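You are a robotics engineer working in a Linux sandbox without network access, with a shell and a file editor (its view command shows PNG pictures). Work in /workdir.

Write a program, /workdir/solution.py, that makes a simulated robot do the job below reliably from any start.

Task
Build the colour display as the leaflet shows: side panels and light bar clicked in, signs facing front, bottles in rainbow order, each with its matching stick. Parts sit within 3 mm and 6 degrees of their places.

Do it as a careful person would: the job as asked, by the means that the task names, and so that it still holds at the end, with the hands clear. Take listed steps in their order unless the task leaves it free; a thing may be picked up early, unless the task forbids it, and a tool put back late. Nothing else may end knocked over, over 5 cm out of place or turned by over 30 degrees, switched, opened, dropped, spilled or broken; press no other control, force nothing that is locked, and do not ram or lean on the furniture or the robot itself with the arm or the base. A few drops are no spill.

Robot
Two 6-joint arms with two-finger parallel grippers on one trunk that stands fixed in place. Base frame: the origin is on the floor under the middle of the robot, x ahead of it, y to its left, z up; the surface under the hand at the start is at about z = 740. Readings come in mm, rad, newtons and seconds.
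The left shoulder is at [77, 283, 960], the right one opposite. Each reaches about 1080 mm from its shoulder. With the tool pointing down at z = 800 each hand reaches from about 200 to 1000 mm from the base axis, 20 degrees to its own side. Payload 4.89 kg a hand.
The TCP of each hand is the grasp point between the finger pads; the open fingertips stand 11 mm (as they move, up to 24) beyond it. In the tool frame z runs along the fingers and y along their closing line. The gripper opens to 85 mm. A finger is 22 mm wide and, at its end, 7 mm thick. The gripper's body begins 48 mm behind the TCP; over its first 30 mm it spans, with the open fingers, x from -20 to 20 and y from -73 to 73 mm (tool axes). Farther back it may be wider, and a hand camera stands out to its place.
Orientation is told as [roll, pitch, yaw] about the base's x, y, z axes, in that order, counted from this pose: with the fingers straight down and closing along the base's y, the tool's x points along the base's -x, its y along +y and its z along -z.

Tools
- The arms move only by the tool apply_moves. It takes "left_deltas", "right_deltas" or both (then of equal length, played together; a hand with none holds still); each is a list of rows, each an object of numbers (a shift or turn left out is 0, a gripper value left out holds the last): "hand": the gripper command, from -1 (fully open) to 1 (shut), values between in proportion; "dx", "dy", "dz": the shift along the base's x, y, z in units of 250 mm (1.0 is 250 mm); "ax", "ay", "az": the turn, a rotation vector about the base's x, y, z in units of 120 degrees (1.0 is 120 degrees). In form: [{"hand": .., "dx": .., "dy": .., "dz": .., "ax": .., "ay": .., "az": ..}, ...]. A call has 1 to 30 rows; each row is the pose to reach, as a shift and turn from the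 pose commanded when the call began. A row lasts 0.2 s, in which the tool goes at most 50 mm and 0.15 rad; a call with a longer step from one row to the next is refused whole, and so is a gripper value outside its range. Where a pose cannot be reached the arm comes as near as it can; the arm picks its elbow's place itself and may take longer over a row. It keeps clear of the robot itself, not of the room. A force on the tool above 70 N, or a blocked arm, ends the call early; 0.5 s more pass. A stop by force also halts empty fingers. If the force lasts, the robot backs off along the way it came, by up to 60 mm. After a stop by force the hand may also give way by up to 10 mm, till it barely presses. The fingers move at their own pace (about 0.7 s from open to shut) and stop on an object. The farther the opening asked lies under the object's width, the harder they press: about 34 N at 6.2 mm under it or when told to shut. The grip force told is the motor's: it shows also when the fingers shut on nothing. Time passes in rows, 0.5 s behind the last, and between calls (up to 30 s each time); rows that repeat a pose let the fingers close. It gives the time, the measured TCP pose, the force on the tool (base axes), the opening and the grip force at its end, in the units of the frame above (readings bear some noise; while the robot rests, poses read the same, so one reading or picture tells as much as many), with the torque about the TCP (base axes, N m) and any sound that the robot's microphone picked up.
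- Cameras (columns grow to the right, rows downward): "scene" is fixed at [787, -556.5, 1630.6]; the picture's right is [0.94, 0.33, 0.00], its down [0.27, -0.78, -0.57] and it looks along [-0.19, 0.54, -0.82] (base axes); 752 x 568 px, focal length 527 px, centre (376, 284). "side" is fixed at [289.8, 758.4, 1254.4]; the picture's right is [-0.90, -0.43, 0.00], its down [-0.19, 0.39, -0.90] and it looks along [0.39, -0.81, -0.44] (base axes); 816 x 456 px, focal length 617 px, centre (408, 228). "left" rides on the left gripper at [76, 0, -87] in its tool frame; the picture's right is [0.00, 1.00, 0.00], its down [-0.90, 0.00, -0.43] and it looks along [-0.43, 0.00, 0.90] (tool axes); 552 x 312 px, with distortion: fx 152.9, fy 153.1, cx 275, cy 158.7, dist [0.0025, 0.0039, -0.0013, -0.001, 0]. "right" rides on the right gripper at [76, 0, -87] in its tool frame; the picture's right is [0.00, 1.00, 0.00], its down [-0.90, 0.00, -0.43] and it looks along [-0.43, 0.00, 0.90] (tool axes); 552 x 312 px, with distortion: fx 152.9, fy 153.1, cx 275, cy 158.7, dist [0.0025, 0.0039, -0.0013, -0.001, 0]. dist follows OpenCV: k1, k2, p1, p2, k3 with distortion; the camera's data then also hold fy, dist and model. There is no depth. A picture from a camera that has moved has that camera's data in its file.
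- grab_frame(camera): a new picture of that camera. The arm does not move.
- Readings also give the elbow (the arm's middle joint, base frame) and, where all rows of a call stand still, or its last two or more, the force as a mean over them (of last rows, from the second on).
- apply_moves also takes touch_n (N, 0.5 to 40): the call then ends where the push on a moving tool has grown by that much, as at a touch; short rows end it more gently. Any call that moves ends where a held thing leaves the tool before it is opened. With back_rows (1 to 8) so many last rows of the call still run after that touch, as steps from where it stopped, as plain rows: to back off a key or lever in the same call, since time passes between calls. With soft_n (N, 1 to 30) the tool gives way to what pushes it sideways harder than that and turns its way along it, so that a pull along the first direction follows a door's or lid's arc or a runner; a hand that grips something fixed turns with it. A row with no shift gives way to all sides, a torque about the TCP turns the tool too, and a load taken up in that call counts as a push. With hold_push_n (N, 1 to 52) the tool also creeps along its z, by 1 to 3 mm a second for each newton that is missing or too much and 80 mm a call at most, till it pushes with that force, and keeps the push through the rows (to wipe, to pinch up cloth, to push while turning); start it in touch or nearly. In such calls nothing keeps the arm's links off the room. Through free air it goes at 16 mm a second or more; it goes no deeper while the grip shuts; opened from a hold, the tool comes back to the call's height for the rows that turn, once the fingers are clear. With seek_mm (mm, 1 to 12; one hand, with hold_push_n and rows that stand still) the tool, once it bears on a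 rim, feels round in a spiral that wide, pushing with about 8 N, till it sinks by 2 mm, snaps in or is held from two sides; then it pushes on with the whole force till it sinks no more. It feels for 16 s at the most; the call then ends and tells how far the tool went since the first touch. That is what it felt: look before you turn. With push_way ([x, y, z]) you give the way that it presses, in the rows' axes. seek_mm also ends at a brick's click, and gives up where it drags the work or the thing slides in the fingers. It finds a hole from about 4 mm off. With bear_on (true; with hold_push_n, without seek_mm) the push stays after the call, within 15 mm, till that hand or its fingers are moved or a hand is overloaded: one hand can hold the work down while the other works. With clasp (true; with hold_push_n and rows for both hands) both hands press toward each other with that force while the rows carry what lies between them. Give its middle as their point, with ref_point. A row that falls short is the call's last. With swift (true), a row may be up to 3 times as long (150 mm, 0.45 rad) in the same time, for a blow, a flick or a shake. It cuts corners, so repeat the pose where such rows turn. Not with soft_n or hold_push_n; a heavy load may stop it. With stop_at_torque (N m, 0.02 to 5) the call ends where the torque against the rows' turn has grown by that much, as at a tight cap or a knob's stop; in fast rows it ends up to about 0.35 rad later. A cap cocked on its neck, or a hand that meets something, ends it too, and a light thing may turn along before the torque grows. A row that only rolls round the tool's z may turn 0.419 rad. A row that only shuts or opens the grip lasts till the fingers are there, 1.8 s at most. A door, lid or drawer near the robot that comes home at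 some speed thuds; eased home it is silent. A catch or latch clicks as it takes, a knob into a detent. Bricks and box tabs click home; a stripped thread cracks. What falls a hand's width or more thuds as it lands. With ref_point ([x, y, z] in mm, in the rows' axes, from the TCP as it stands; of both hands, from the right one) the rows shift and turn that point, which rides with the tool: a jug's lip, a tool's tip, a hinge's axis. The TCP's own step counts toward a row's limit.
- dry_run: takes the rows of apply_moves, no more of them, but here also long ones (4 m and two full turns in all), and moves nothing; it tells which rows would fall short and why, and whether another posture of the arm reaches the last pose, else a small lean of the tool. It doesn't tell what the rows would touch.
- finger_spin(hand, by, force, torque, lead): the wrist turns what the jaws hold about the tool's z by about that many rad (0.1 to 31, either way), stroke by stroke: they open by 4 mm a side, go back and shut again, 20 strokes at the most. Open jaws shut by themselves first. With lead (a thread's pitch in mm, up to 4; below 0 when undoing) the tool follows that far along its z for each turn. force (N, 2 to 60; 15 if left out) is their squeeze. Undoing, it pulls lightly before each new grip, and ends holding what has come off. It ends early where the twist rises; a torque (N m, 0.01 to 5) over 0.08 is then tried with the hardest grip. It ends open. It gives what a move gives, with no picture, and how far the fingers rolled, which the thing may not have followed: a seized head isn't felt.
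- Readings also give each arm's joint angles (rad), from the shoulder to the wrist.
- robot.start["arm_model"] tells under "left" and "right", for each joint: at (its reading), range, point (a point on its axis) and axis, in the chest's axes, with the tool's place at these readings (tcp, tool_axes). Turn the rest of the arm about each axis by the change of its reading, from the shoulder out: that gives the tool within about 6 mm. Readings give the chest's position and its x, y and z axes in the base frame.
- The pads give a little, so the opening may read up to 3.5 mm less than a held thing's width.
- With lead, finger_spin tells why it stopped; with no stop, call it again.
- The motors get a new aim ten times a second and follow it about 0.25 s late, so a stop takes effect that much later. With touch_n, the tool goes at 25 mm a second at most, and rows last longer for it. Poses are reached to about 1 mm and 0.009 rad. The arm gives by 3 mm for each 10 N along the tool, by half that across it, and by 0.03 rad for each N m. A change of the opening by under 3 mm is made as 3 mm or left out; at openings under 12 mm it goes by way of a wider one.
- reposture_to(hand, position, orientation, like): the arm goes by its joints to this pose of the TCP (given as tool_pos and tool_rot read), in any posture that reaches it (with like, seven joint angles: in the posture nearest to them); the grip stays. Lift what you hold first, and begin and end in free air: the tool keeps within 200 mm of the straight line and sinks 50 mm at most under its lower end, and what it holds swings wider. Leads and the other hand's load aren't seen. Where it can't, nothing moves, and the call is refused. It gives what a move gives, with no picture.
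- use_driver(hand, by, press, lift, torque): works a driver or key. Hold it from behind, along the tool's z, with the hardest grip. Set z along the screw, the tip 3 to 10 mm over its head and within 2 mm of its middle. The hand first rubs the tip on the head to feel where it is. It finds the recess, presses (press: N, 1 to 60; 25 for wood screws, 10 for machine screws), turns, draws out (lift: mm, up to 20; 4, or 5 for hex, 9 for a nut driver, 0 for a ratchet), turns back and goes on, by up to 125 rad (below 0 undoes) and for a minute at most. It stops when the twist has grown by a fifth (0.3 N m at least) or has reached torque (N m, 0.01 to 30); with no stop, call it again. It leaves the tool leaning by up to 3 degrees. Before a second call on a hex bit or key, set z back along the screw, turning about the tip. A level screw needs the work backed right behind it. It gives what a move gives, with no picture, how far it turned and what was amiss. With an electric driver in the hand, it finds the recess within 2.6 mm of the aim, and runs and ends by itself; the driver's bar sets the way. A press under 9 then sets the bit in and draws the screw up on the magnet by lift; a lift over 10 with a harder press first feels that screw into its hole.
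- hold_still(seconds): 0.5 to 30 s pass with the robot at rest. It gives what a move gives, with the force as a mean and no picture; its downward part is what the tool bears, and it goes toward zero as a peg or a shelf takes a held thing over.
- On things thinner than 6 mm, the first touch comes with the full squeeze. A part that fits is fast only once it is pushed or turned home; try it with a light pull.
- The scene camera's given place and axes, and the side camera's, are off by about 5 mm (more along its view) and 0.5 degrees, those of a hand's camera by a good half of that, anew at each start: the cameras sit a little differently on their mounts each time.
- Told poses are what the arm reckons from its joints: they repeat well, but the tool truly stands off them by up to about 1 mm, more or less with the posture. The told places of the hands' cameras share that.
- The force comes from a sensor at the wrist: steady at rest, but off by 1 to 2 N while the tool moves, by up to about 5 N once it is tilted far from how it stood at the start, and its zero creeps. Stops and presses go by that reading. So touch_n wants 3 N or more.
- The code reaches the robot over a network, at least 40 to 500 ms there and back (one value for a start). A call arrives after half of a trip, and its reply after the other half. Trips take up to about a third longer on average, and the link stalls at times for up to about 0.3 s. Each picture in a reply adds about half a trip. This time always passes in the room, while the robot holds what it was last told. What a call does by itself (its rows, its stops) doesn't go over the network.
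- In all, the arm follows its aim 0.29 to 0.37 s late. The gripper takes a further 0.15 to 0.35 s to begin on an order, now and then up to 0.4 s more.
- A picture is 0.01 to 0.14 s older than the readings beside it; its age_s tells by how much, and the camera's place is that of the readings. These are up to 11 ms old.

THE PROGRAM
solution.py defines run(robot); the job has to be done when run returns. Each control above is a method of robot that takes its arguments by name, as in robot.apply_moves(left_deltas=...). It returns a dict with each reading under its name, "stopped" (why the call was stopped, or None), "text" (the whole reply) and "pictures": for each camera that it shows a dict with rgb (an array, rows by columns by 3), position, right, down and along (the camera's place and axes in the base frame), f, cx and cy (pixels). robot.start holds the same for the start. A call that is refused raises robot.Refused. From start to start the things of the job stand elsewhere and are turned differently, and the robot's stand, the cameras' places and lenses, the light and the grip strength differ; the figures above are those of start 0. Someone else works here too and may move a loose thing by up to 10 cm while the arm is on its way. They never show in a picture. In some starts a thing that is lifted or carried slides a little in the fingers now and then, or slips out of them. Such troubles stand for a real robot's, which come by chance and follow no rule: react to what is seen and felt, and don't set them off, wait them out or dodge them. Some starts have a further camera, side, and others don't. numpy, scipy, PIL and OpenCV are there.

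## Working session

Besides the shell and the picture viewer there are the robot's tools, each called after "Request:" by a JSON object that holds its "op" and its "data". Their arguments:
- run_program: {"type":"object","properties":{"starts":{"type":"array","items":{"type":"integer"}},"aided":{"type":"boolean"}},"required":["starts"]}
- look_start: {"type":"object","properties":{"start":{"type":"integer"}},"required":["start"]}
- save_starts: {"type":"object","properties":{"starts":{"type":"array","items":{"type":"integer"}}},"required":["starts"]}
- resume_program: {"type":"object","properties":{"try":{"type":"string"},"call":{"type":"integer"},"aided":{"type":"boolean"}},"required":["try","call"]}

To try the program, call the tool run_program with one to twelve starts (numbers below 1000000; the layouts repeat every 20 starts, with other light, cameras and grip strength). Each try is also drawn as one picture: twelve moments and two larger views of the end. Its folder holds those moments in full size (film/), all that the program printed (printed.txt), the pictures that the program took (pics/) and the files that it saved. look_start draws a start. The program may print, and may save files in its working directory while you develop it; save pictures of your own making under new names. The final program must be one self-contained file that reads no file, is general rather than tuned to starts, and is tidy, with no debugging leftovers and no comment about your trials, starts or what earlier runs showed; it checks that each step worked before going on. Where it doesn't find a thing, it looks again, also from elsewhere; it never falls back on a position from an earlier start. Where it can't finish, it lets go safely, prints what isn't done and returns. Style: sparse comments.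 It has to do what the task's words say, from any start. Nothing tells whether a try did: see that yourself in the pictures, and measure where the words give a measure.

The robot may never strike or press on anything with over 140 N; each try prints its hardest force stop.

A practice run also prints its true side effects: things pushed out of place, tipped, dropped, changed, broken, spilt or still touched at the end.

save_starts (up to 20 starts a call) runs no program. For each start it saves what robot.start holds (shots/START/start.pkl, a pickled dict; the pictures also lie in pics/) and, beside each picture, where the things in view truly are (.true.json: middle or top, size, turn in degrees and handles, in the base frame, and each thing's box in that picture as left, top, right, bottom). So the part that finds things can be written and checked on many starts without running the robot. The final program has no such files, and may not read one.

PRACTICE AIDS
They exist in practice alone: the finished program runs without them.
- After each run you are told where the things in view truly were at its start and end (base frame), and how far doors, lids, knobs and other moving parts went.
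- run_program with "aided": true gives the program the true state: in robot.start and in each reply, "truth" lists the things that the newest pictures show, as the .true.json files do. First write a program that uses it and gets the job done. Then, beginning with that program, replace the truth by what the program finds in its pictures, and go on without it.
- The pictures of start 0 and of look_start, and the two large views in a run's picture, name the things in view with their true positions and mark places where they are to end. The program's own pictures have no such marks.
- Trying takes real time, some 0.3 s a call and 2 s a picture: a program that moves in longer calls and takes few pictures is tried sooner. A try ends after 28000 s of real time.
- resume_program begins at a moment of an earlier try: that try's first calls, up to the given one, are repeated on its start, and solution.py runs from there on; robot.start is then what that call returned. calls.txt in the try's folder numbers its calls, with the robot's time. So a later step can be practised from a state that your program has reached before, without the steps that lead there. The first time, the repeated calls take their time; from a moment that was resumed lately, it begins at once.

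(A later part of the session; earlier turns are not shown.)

View /workdir/v/sc4.png

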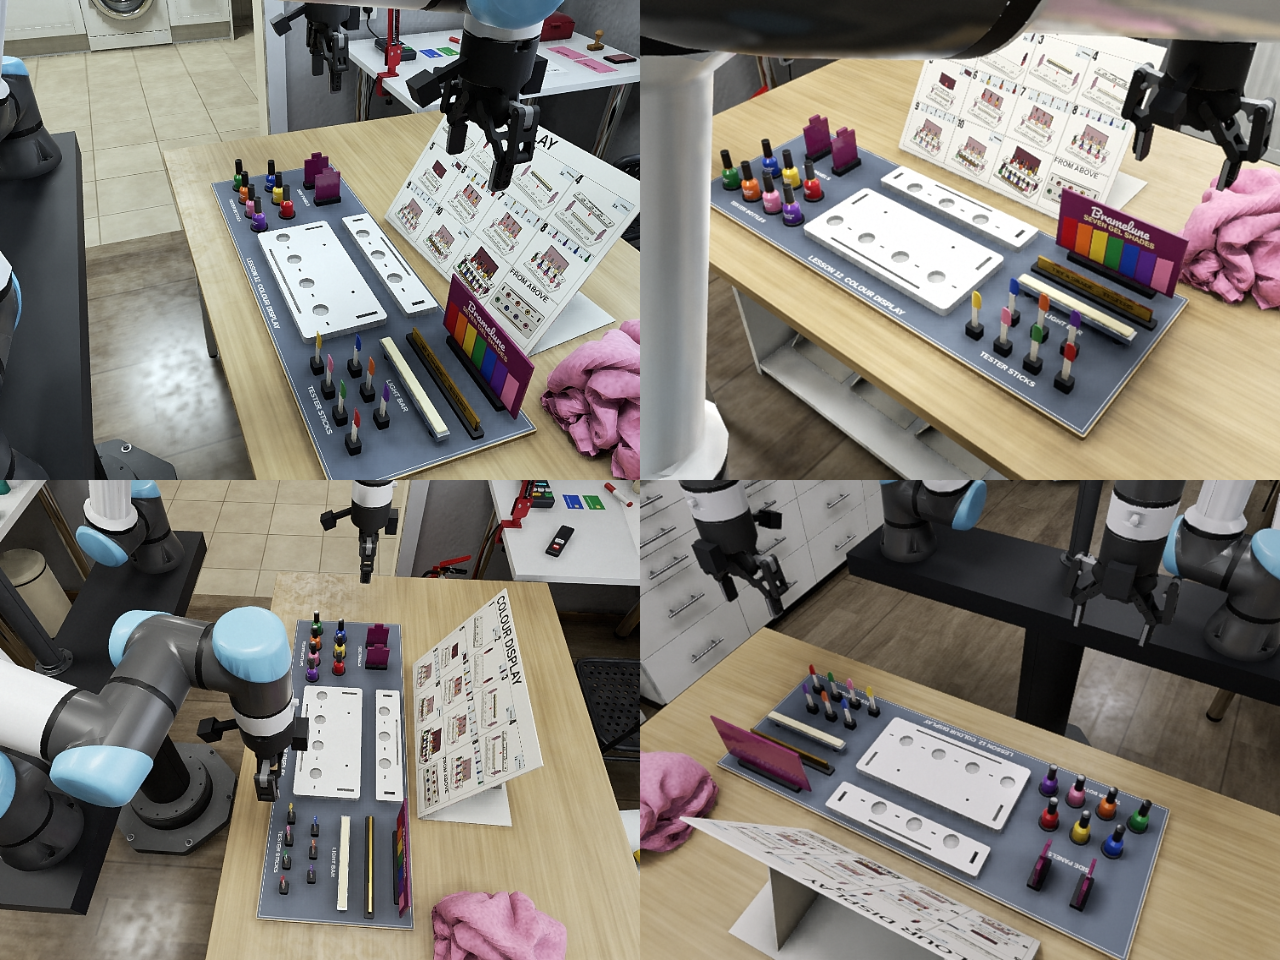

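View /workdir/v/sc8.png

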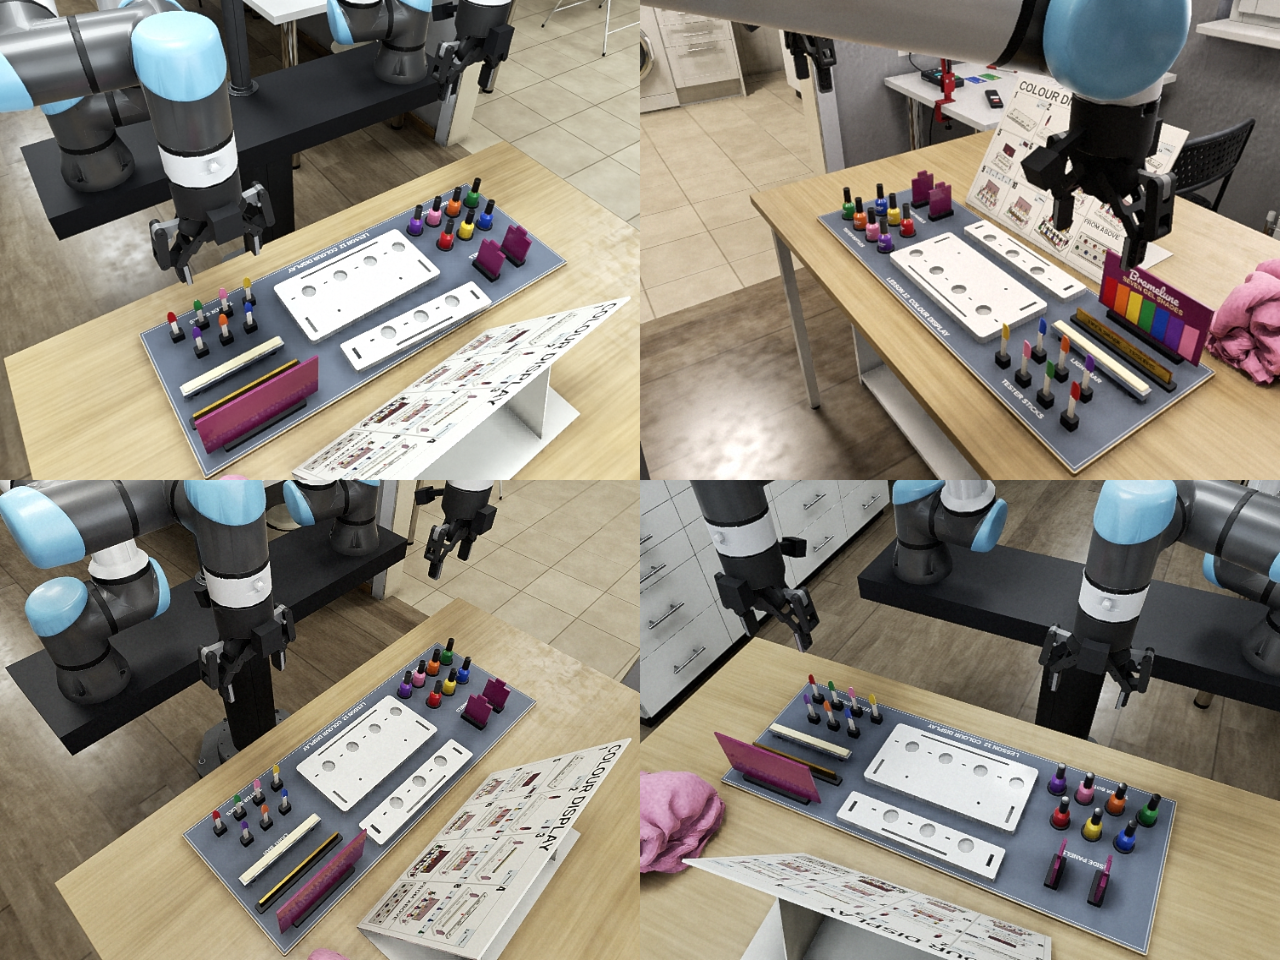

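```bash
cd /workdir; python3 -c "
import pickle,cv2,numpy as np
ims=[]
for i in range(20):
    s=pickle.load(open(f'shots/{i}/start.pkl','rb'))
    ims.append(cv2.resize(s['pictures']['side']['rgb'][:,:,::-1],(408,228)))
cv2.imwrite('v/a.png',np.vstack([np.hstack(ims[k:k+4]) for k in range(0,20,4)]))
s=pickle.load(open(f'shots/19/start.pkl','rb'))
cv2.imwrite('v/b.png',cv2.resize(s['pictures']['scene']['rgb'][:,:,::-1],None,fx=2,fy=2,interpolation=cv2.INTER_CUBIC))
"
```

```text
(no output)
```

View /workdir/v/a.png

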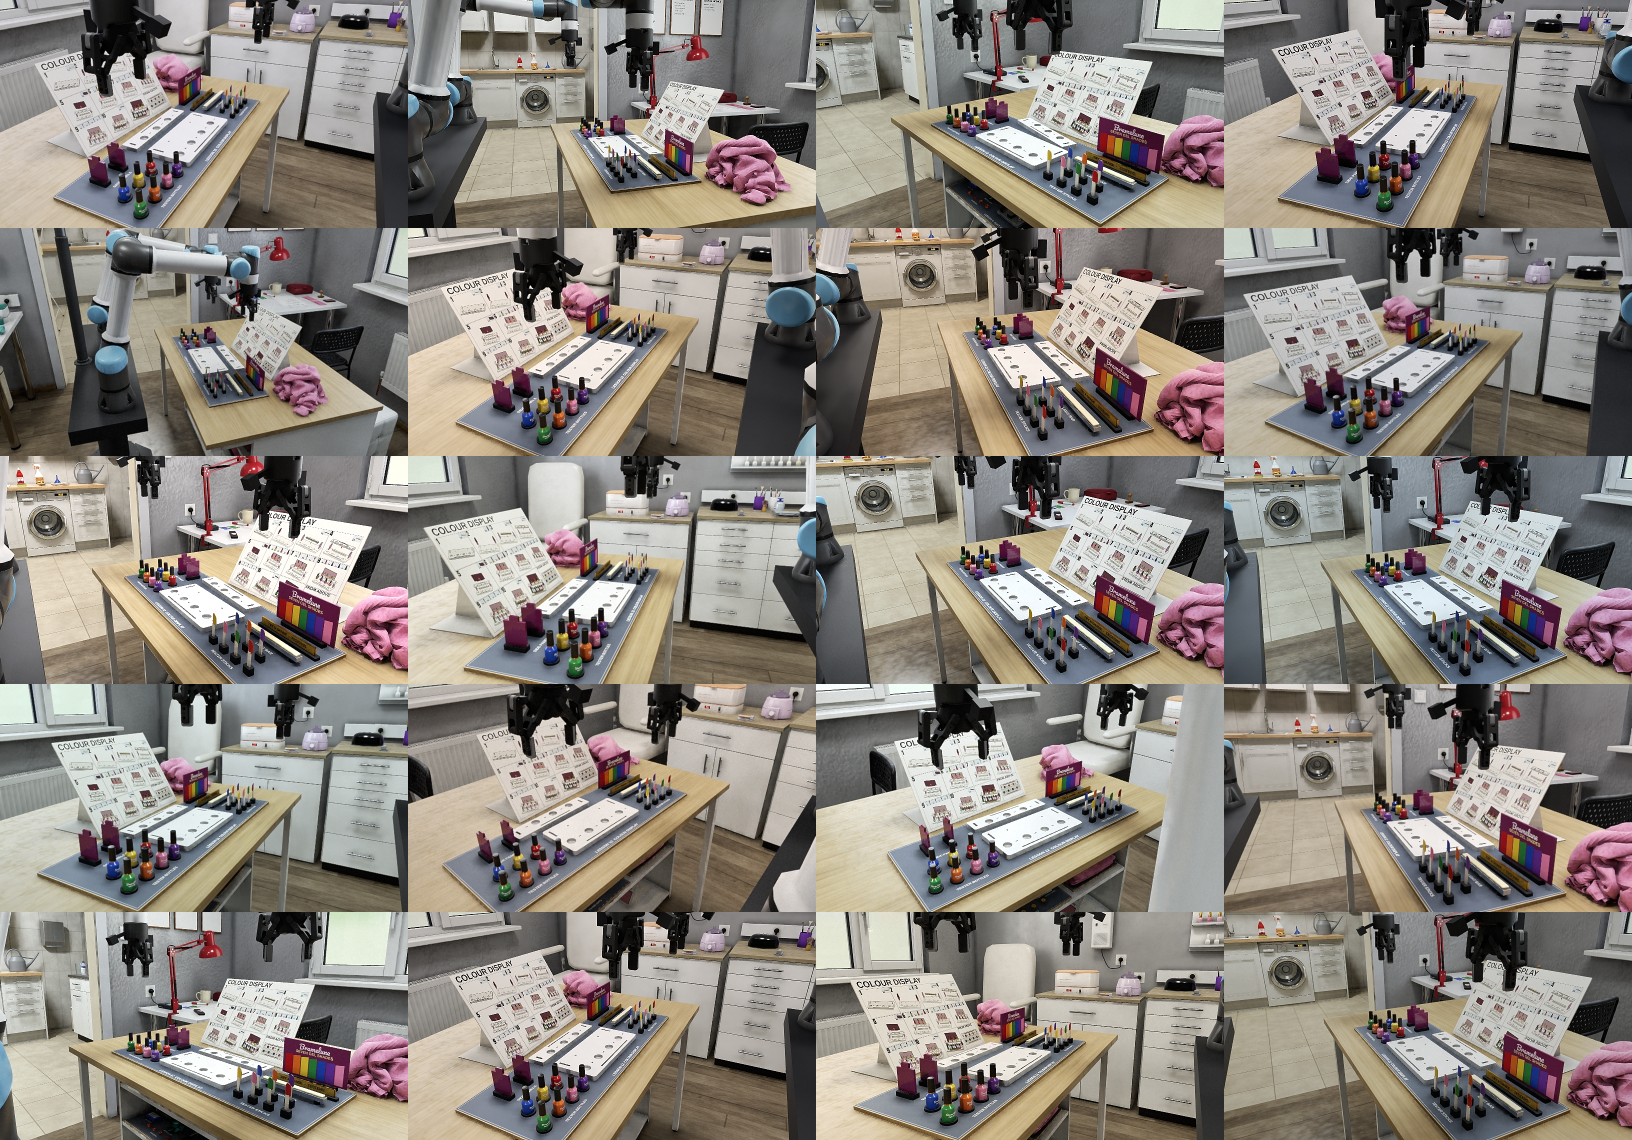

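View /workdir/v/b.png

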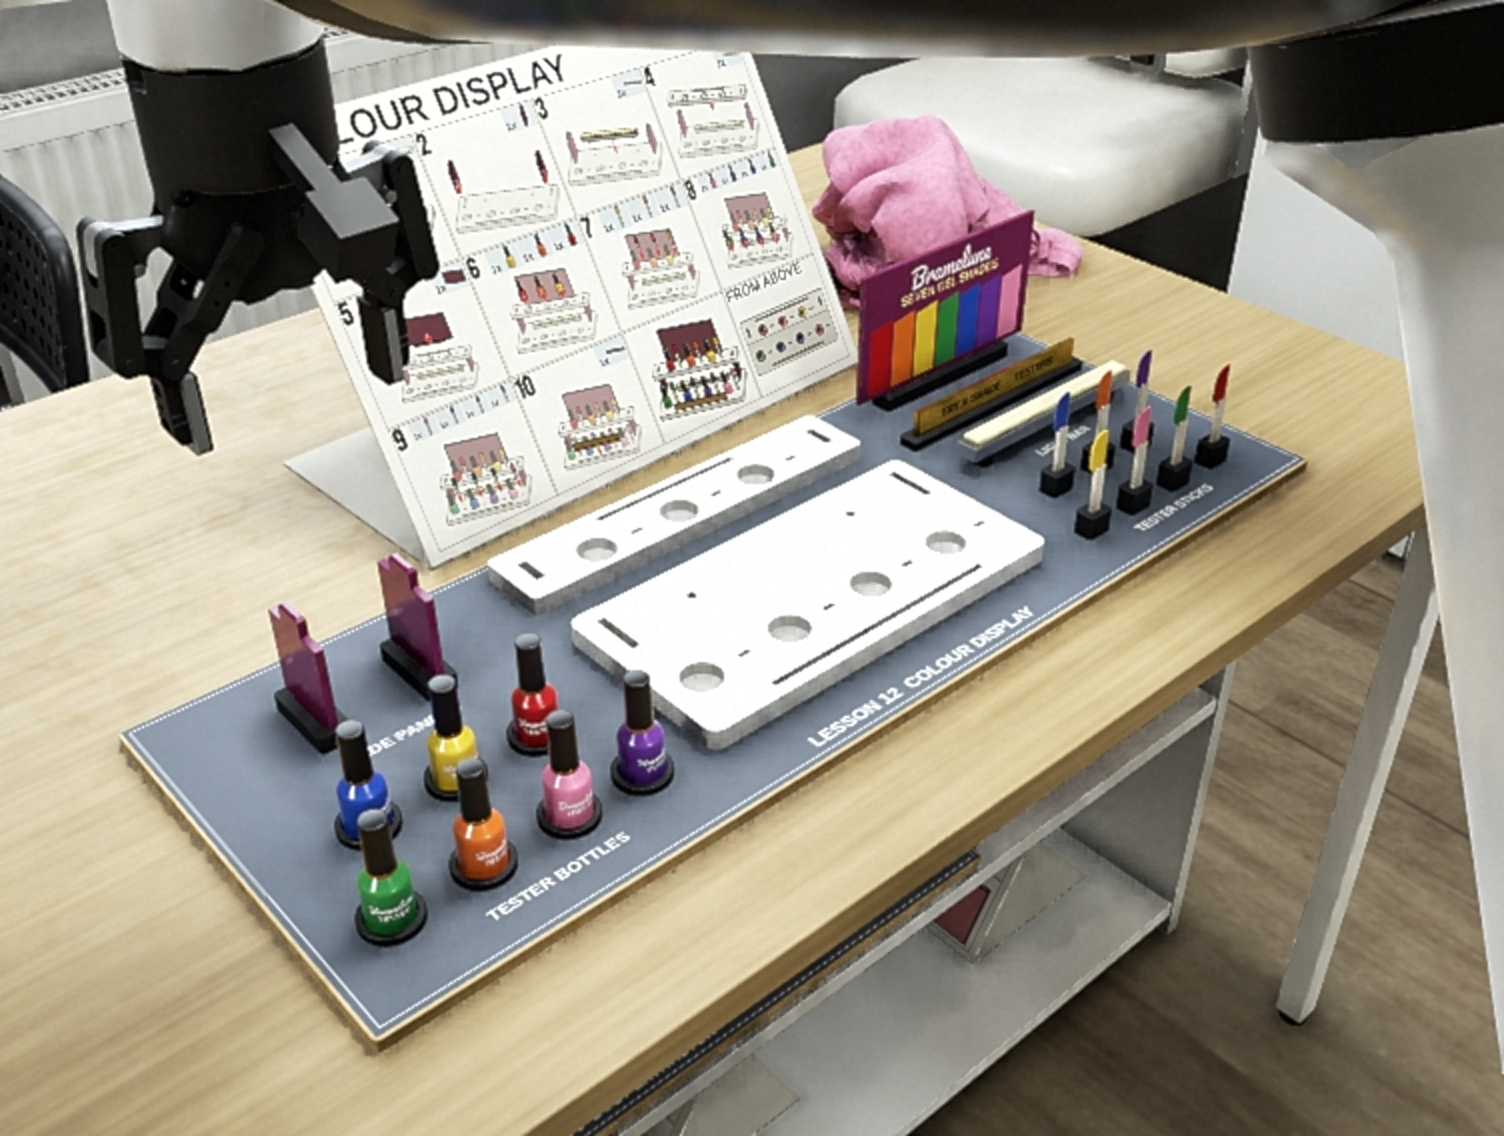

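```bash
cd /workdir; mkdir -p dev; cat > dev/lib0.py <<'EOF'
import numpy as np, pickle, cv2
from scipy.spatial.transform import Rotation as Rot
R0=np.diag([-1.,1,-1])
def rot(roll=0,pitch=0,yaw=0): return Rot.from_euler('xyz',[roll,pitch,yaw],degrees=True).as_matrix()@R0
class Arm:
    def __init__(s,robot,side):
        s.robot=robot; s.side=side; s.hand=-1.; s.take(robot.start); s.cp=s.p.copy(); s.cR=s.R.copy()
    def take(s,r):
        s.r=r; s.p=np.array(r[s.side+'_tool_pos'],float); s.R=Rot.from_euler('xyz',r[s.side+'_tool_rot']).as_matrix()@R0
        s.F=np.array(r[s.side+'_wrist_force'],float); s.w=r[s.side+'_width']
    def call(s,rows,**k):
        r=s.robot.apply_moves(**{s.side+'_deltas':rows},**k); s.take(r); return r
    def go(s,p=None,R=None,step=45,w=None,hold=0,**k):
        p=s.cp if p is None else np.array(p,float); R=s.cR if R is None else R
        d=p-s.cp; v=Rot.from_matrix(R@s.cR.T).as_rotvec()
        n=int(max(1,np.ceil(np.linalg.norm(d)/step),np.ceil(np.linalg.norm(v)/0.14)))
        n=min(n,30-hold)
        if w is not None: s.hand=float(np.clip(1-2*w/85,-1,1))
        rows=[]
        for i in list(range(1,n+1))+[n]*hold:
            a=d*i/n/250; b=v*i/n/np.radians(120)
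            rows.append(dict(hand=s.hand,dx=a[0],dy=a[1],dz=a[2],ax=b[0],ay=b[1],az=b[2]))
        r=s.call(rows,**k)
        if r['stopped'] or k.get('hold_push_n'):
            s.cp=s.p.copy(); s.cR=s.R.copy()
        else: s.cp=p; s.cR=R
        return r
SH=[]
def snap(robot,arm,name,cam=None):
    r=robot.grab_frame(camera=cam or arm.side)
    p=dict(r['pictures'][cam or arm.side]); p['name']=name; p['tp']=arm.p.copy(); p['tR']=arm.R.copy(); p['cam']=cam or arm.side; p['w']=arm.w
    SH.append(p); return p
def dump(): pickle.dump(SH,open('shots.pkl','wb'))
CAM=np.array([76.,0,-87])
def camgo(a,c,R,**k): return a.go(np.array(c,float)-R@CAM,R,**k)
EOF
cat > dev/e1.py <<'EOF'
def run(robot):
    L=Arm(robot,'left'); Rr=Arm(robot,'right')
    O=np.array([-150,-100,0.])
    r=L.go([450,420,1050],rot()); print(r['text'], list(r['pictures']), [k for k in r])
    a=Rr
    a.go([550,-200,1050],rot())
    R=rot(0,-30,0)
    camgo(a,O+[680,0,1080],R); snap(robot,a,'leaf_all')
    r=robot.grab_frame(camera='scene'); print(r['text'], [k for k in r])
    snap(robot,a,'scene','scene'); snap(robot,a,'side','side')
    dump()
EOF
cat dev/lib0.py dev/e1.py > solution.py
```

```text
(no output)
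```

Request:
{"op": "run_program", "data": {"starts": [4], "aided": true}}

```text
start 4: the program ran to its end; ended at 7 s after 7 calls; force stops 0; side effects: none; picture: runs/002_start4/film.png
truly, at the start (base frame, mm): upper display shelf middle [679.0, -100.0, 756.0], turned -90.0 degrees; header sign middle [695.0, -378.0, 809.0], turned -90.0 degrees; red tester bottle middle [557.0, 110.0, 784.0], turned -115.0 degrees; orange tester bottle middle [492.0, 190.0, 784.0], turned -78.0 degrees; yellow tester bottle middle [557.0, 165.0, 784.0], turned -91.0 degrees; red tester stick middle [481.0, -433.0, 788.0], turned -90.0 degrees; orange tester stick middle [530.0, -364.0, 788.0], turned -90.0 degrees; yellow tester stick middle [480.0, -295.0, 788.0], turned -90.0 degrees; green tester bottle middle [492.0, 245.0, 784.0], turned -104.0 degrees; blue tester bottle middle [557.0, 220.0, 784.0], turned -67.0 degrees; purple tester bottle middle [492.0, 85.0, 784.0], turned -80.0 degrees; pink tester bottle middle [492.0, 135.0, 784.0], turned -93.0 degrees; green tester stick middle [480.0, -387.0, 788.0], turned -90.0 degrees; blue tester stick middle [530.0, -318.0, 788.0], turned -90.0 degrees; purple tester stick middle [530.0, -410.0, 788.0], turned -90.0 degrees; pink tester stick middle [480.0, -341.0, 788.0], turned -90.0 degrees
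truly, at the end (base frame, mm): upper display shelf middle [679.0, -100.0, 756.0], turned -90.0 degrees; header sign middle [695.0, -378.0, 809.0], turned -90.0 degrees; red tester bottle middle [557.0, 110.0, 784.0], turned -115.0 degrees; orange tester bottle middle [492.0, 190.0, 784.0], turned -78.0 degrees; yellow tester bottle middle [557.0, 165.0, 784.0], turned -91.0 degrees; red tester stick middle [481.0, -433.0, 788.0], turned -90.0 degrees; orange tester stick middle [530.0, -364.0, 788.0], turned -90.0 degrees; yellow tester stick middle [480.0, -295.0, 788.0], turned -90.0 degrees; green tester bottle middle [492.0, 245.0, 784.0], turned -104.0 degrees; blue tester bottle middle [557.0, 220.0, 784.0], turned -67.0 degrees; purple tester bottle middle [492.0, 85.0, 784.0], turned -80.0 degrees; pink tester bottle middle [492.0, 135.0, 784.0], turned -93.0 degrees; green tester stick middle [480.0, -387.0, 788.0], turned -90.0 degrees; blue tester stick middle [530.0, -318.0, 788.0], turned -90.0 degrees; purple tester stick middle [530.0, -410.0, 788.0], turned -90.0 degrees; pink tester stick middle [480.0, -341.0, 788.0], turned -90.0 degrees
t: 2.6
left_tool_pos: [449.6, 419.9, 1049.4]
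left_tool_rot: [-0.003, -0.002, 0.0]
left_wrist_force: [0.0, -0.1, -0.1]
left_torque: [0.03, -0.02, 0.02]
left_width: 85.3
left_grasp_force: 0.0
left_joint angles: [-0.353, -0.283, 0.0, 2.051, 1.768, 1.567, -0.353]
left_elbow: [-48.8, 372.0, 1368.1]
right_tool_pos: [659.8, -332.6, 1082.7]
right_tool_rot: [0.0, 0.0, 0.0]
right_wrist_force: [0.0, -0.3, 0.3]
right_torque: [0.05, -0.01, 0.0]
right_width: 85.3
right_grasp_force: 0.1
right_joint angles: [-0.079, 0.243, 0.0, 1.45, 1.693, 1.571, -0.079]
right_elbow: [162.0, -421.0, 1372.9]
left joints allow a turn about the tool's z of: [2.618, -3.316]
chest position: [-0.0, -0.0, 960.0]
chest axes: [[1.0, 0.0001, 0.0], [-0.0001, 1.0, 0.0], [0.0, 0.0, 1.0]] [] ['stopped', 'text', 't', 'left_tool_pos', 'left_tool_rot', 'left_wrist_force', 'left_torque', 'left_width', 'left_grasp_force', 'left_joint angles', 'left_elbow', 'right_tool_pos', 'right_tool_rot', 'right_wrist_force', 'right_torque', 'right_width', 'right_grasp_force', 'right_joint angles', 'right_elbow', "left joints allow a turn about the tool's z of", 'chest position', 'chest axes', 'truth', 'pictures']
taken ['stopped', 'text', 'taken', 'truth', 'pictures']
```

```bash
cd /workdir; ls -R runs | head -50; cat runs/002_start4/calls.txt
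```

```text
runs:
002_start4

runs/002_start4:
calls.txt
film
film.png
pics
printed.txt
shots.pkl
solution.py

runs/002_start4/film:
00_0s.png
01_0s.png
02_6s.png
03_6s.png
04_6s.png
05_6s.png
06_6s.png
07_6s.png
08_6s.png
09_6s.png
10_7s.png
11_7s.png

runs/002_start4/pics:
000_left.json
000_left.png
000_right.json
000_right.png
000_scene.json
000_scene.png
000_side.json
000_side.png
005_right.json
005_right.png
006_scene.json
006_scene.png
007_scene.json
007_scene.png
008_side.json
008_side.png
1 2.6 s apply_moves
2 4.2 s apply_moves
3 5.8 s apply_moves
4 5.9 s grab_frame
5 6.2 s grab_frame
6 6.5 s grab_frame
7 6.7 s grab_frame
```

View /workdir/runs/002_start4/film.png

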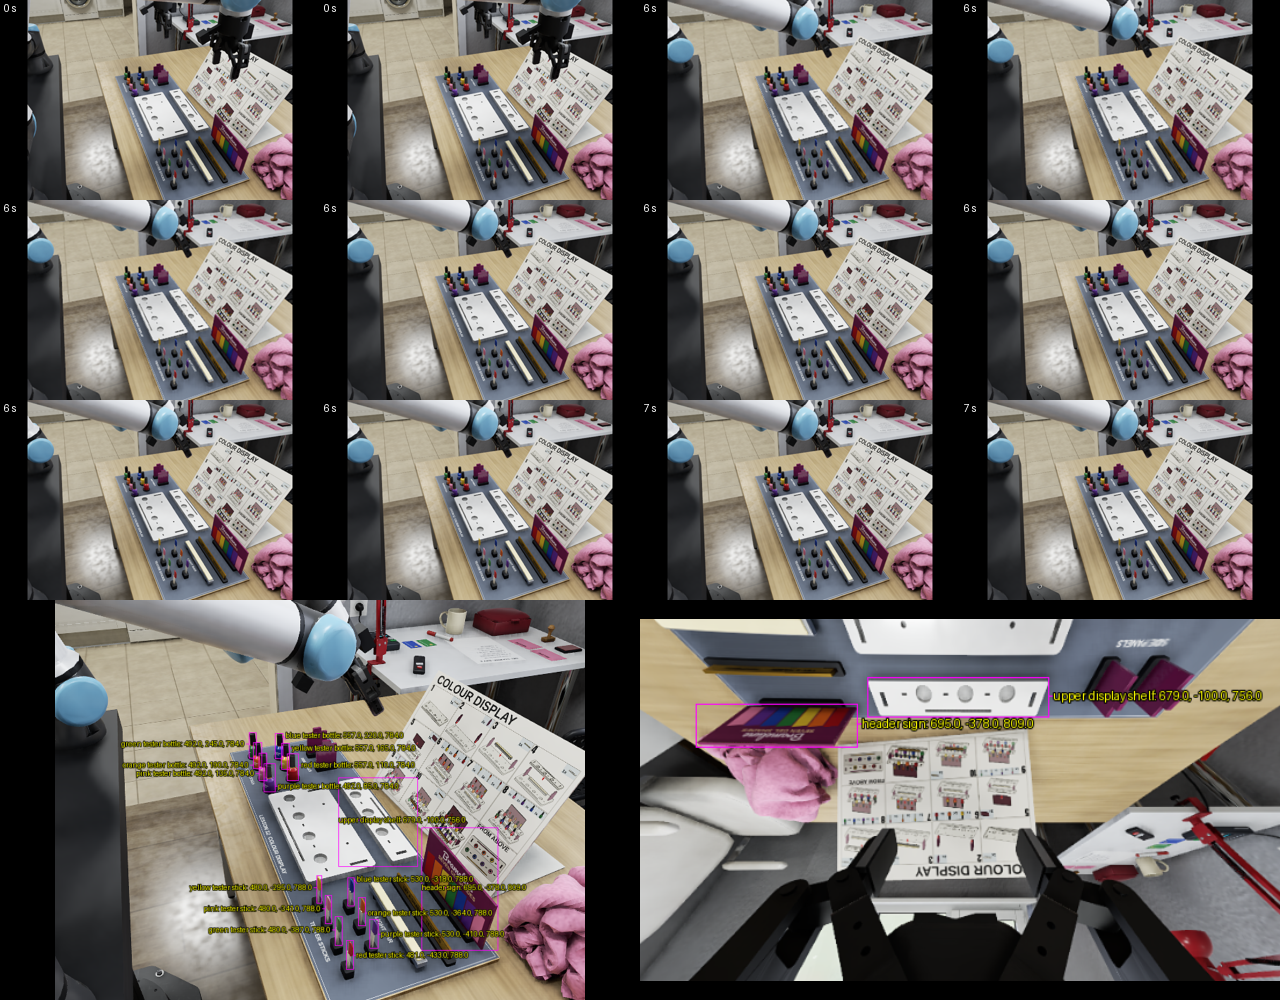

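```bash
cd /workdir; cat > dev/vis.py <<'EOF'
import numpy as np, cv2, pickle, json, glob
def Kd(p):
    return np.array([[p['f'],0,p['cx']],[0,p.get('fy',p['f']),p['cy']],[0,0,1.]]), np.array(p.get('dist',[0]*5),float)
def RC(p): return np.array([p['right'],p['down'],p['along']],float), np.array(p['position'],float)
def proj(p,X):
    X=np.asarray(X,float); R,C=RC(p); K,d=Kd(p)
    c=(X-C)@R.T; x=c[...,0]/c[...,2]; y=c[...,1]/c[...,2]; r2=x*x+y*y
    s=1+d[0]*r2+d[1]*r2*r2+d[4]*r2**3
    xd=x*s+2*d[2]*x*y+d[3]*(r2+2*x*x); yd=y*s+d[2]*(r2+2*y*y)+2*d[3]*x*y
    uv=np.stack([K[0,0]*xd+K[0,2],K[1,1]*yd+K[1,2]],-1); uv[c[...,2]<=0]=-1000
    return uv
def ray(p,uv):
    R,C=RC(p); K,d=Kd(p)
    n=cv2.undistortPoints(np.array(uv,float).reshape(-1,1,2),K,d).reshape(-1,2)
    v=np.c_[n,np.ones(len(n))]@R
    return C,v/np.linalg.norm(v,axis=1)[:,None]
def onz(p,uv,z):
    C,v=ray(p,uv); return C+v*((z-C[2])/v[:,2])[:,None]
def tri(obs):
    A=np.zeros((3,3));b=np.zeros(3)
    for p,uv in obs:
        C,v=ray(p,[uv]); M=np.eye(3)-np.outer(v[0],v[0]); A+=M; b+=M@C
    return np.linalg.solve(A,b)
def plane(p,o,u,v,W,H,s):
    g=np.stack(np.meshgrid(np.arange(int(W*s))/s,np.arange(int(H*s))/s),-1)
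    X=np.array(o,float)+g[...,:1]*np.array(u,float)+g[...,1:]*np.array(v,float)
    uv=proj(p,X).astype(np.float32)
    return cv2.remap(p['rgb'],uv[...,0],uv[...,1],cv2.INTER_CUBIC)
def top(p,x0,x1,y0,y1,z,s=2,grid=0,O=(0,0)):
    im=plane(p,[x1+O[0],y1+O[1],z],[0,-1,0],[-1,0,0],y1-y0,x1-x0,s).copy()
    if grid: marks(im,y1,-1,x1,-1,s,grid)
    return im
def marks(im,u0,us,v0,vs,s,grid):
    H,W=im.shape[:2]; ov=im.copy()
    for k in range(-2000//grid,2000//grid):
        c=int(round((k*grid-u0)*us*s)); r=int(round((k*grid-v0)*vs*s))
        if 0<=c<W: cv2.line(ov,(c,0),(c,H),(0,255,0),1)
        if 0<=r<H: cv2.line(ov,(0,r),(W,r),(0,255,0),1)
    im[:]=cv2.addWeighted(im,.75,ov,.25,0)
    for k in range(-2000//grid,2000//grid):
        c=int(round((k*grid-u0)*us*s)); r=int(round((k*grid-v0)*vs*s))
        if 0<=c<W: cv2.putText(im,str(k*grid),(c+1,10),0,.35,(255,60,0),1)
        if 0<=r<H: cv2.putText(im,str(k*grid),(0,r-1),0,.35,(255,60,0),1)
def save(n,im): cv2.imwrite('/workdir/v/'+n+'.png',im[:,:,::-1] if im.ndim==3 else im)
def start(i): return pickle.load(open(f'/workdir/shots/{i}/start.pkl','rb'))
def shots(run):
    return {p['name']:p for p in pickle.load(open(glob.glob(f'/workdir/runs/{run}_*/shots.pkl')[0],'rb'))}
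def pic(path):
    p=json.load(open(path[:-4]+'.json')); p['rgb']=cv2.imread(path)[:,:,::-1].copy(); return p
def tile(ims,n):
    H=max(i.shape[0] for i in ims); W=max(i.shape[1] for i in ims)
    ims=[cv2.copyMakeBorder(i,0,H-i.shape[0],0,W-i.shape[1],0) for i in ims]
    while len(ims)%n: ims.append(np.zeros_like(ims[0]))
    return np.vstack([np.hstack(ims[k:k+n]) for k in range(0,len(ims),n)])
def up(im,s): return cv2.resize(im,None,fx=s,fy=s,interpolation=cv2.INTER_CUBIC)
EOF
cd dev; python3 -c "
from vis import *
a=start(0)['pictures']['scene']; b=start(0)['pictures']['side']
print(tri([(a,(694,190)),(b,(70,128))]))
print(onz(b,[(175,308)],741), onz(a,[(499,433)],741))
S=shots('002'); c=S['scene']; h=S['leaf_all']
save('a',tile([c['rgb'],top(c,430,800,-520,330,749,1.5,50)],1))
"
```

```text
[1076.82183254  208.35312466 1002.43620394]
[[942.85718464 205.80559181 741.        ]] [[ 884.95443963 -198.08622182  741.        ]]
```

View /workdir/v/a.png

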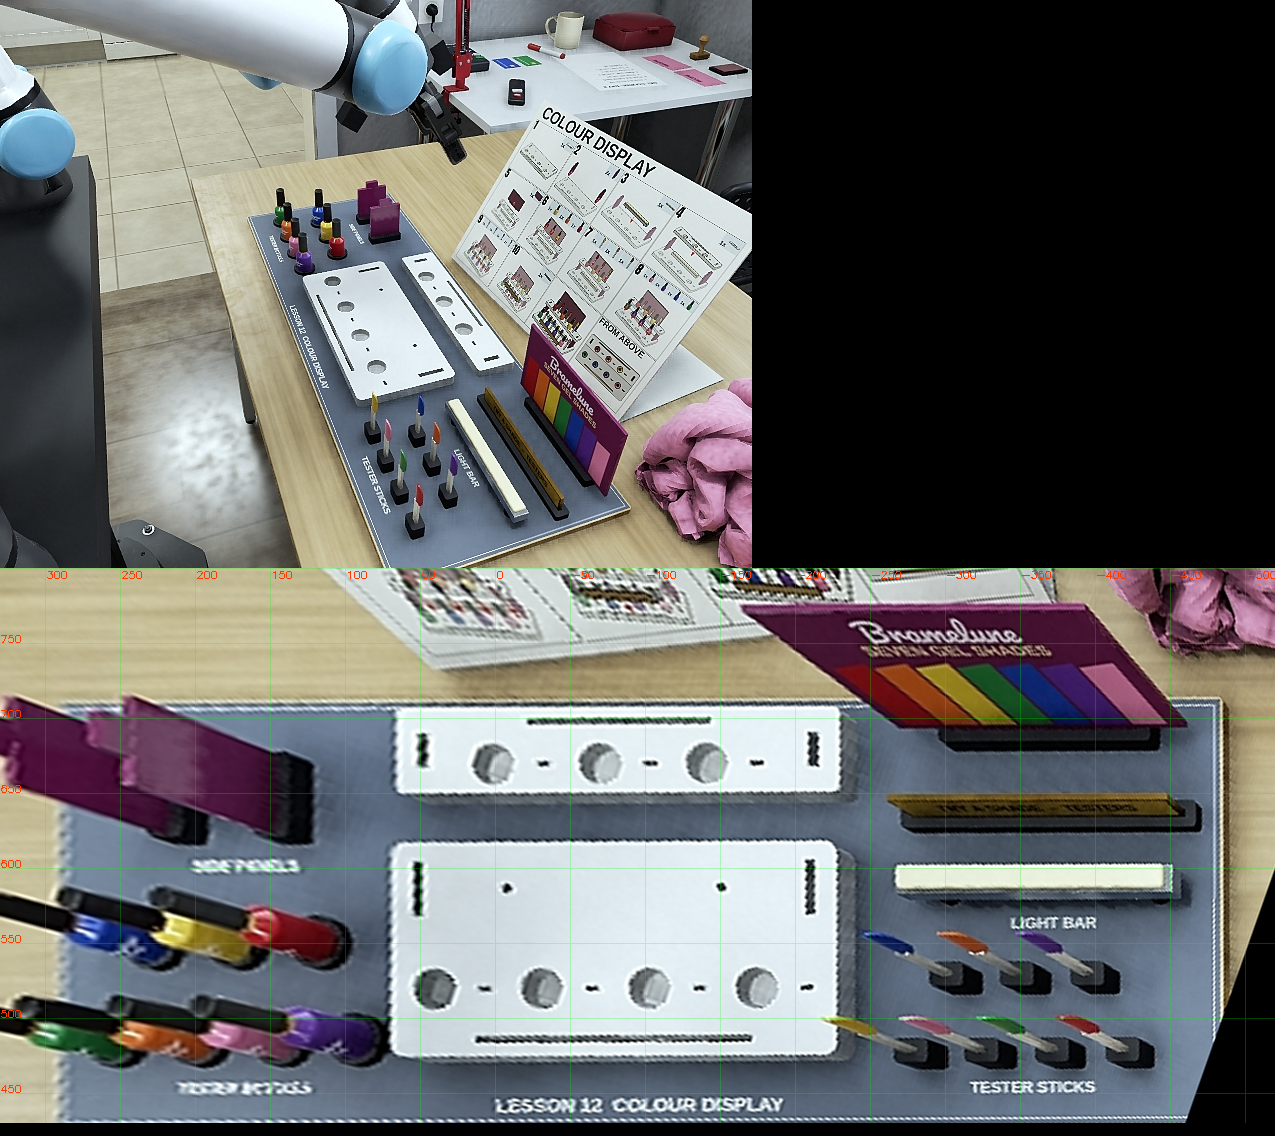

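```bash
cd /workdir; cat > dev/e1.py <<'EOF'
def run(robot):
    L=Arm(robot,'left'); Rr=Arm(robot,'right')
    L.go([450,480,1050],rot())
    a=Rr
    a.go([550,-200,1050],rot())
    o=np.array([735,42,741.]); u=np.array([.09,-.996,0]); h=np.array([.996,.09,0]); t=np.radians(28)
    v=np.sin(t)*h+[0,0,np.cos(t)]; n=-np.cos(t)*h+[0,0,np.sin(t)]
    R=rot(0,-62,5)
    for i,vc in enumerate([215,130,55]):
        for j,uc in list(enumerate([55,160,265,370]))[::(1,-1,1)[i]]:
            d=125
            if i==2 and j>=2: vc=125; uc-=15
            if i==1 and j==3: vc=150
            r=camgo(a,o+u*uc+v*(vc-20)+n*d,R,hold=1); print(i,j,r['stopped'],a.p-a.cp); snap(robot,a,f'leaf{i}{j}')
    a.go([550,-200,1050],rot())
    dump()
EOF
cat dev/lib0.py dev/e1.py > solution.py
```

```text
(no output)
```

Request:
{"op": "run_program", "data": {"starts": [4], "aided": true}}

```text
start 4: the program ran to its end; ended at 31 s after 27 calls; force stops 0; side effects: none; picture: runs/003_start4/film.png
truly, at the start (base frame, mm): upper display shelf middle [679.0, -100.0, 756.0], turned -90.0 degrees; header sign middle [695.0, -378.0, 809.0], turned -90.0 degrees; red tester bottle middle [557.0, 110.0, 784.0], turned -115.0 degrees; orange tester bottle middle [492.0, 190.0, 784.0], turned -78.0 degrees; yellow tester bottle middle [557.0, 165.0, 784.0], turned -91.0 degrees; red tester stick middle [481.0, -433.0, 788.0], turned -90.0 degrees; orange tester stick middle [530.0, -364.0, 788.0], turned -90.0 degrees; yellow tester stick middle [480.0, -295.0, 788.0], turned -90.0 degrees; green tester bottle middle [492.0, 245.0, 784.0], turned -104.0 degrees; blue tester bottle middle [557.0, 220.0, 784.0], turned -67.0 degrees; purple tester bottle middle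 [492.0, 85.0, 784.0], turned -80.0 degrees; pink tester bottle middle [492.0, 135.0, 784.0], turned -93.0 degrees; green tester stick middle [480.0, -387.0, 788.0], turned -90.0 degrees; blue tester stick middle [530.0, -318.0, 788.0], turned -90.0 degrees; purple tester stick middle [530.0, -410.0, 788.0], turned -90.0 degrees; pink tester stick middle [480.0, -341.0, 788.0], turned -90.0 degrees
truly, at the end (base frame, mm): upper display shelf middle [679.0, -100.0, 756.0], turned -90.0 degrees; header sign middle [695.0, -378.0, 809.0], turned -90.0 degrees; red tester bottle middle [557.0, 110.0, 784.0], turned -115.0 degrees; orange tester bottle middle [492.0, 190.0, 784.0], turned -78.0 degrees; yellow tester bottle middle [557.0, 165.0, 784.0], turned -91.0 degrees; red tester stick middle [481.0, -433.0, 788.0], turned -90.0 degrees; orange tester stick middle [530.0, -364.0, 788.0], turned -90.0 degrees; yellow tester stick middle [480.0, -295.0, 788.0], turned -90.0 degrees; green tester bottle middle [492.0, 245.0, 784.0], turned -104.0 degrees; blue tester bottle middle [557.0, 220.0, 784.0], turned -67.0 degrees; purple tester bottle middle [492.0, 85.0, 784.0], turned -80.0 degrees; pink tester bottle middle [492.0, 135.0, 784.0], turned -93.0 degrees; green tester stick middle [480.0, -387.0, 788.0], turned -90.0 degrees; blue tester stick middle [530.0, -318.0, 788.0], turned -90.0 degrees; purple tester stick middle [530.0, -410.0, 788.0], turned -90.0 degrees; pink tester stick middle [480.0, -341.0, 788.0], turned -90.0 degrees
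0 0 None [-0.87198866 -0.13076229 -0.01871705]
0 1 None [-0.32198866 -0.15076229  0.48128295]
0 2 None [ 0.32801134 -0.27076229  0.48128295]
0 3 None [-0.32198866 -0.69076229 -0.01871705]
1 3 None [-0.12839968 -0.44435365  0.47287649]
1 2 None [-0.37839968 -0.42435365 -0.52712351]
1 1 None [0.07160032 0.19564635 0.07287649]
1 0 None [-0.57839968  0.31564635 -0.42712351]
2 0 None [ 0.34299959 -0.17037179 -0.64710219]
2 1 None [-1.00700041  0.00962821  0.15289781]
2 2 None [-0.13855777 -0.00804263  0.24656631]
2 3 None [-0.68855777 -0.52804263  0.14656631]
```

```bash
cd /workdir/dev; python3 -c "
from vis import *
S=shots('003')
o=np.array([735,42,741.]); u=np.array([.09,-.996,0]); h=np.array([.996,.09,0]); t=np.radians(28)
v=np.sin(t)*h+[0,0,np.cos(t)]
ims=[]
for i,vc in enumerate([215,130,50]):
  for j,uc in enumerate([55,160,265,370]):
    ims.append(plane(S[f'leaf{i}{j}'],o+u*(uc-60)+v*(vc+50),u,-v,120,100,5))
save('a',tile(ims[:6],3)); save('b',tile(ims[6:],3))
"
```

```text
(no output)
```

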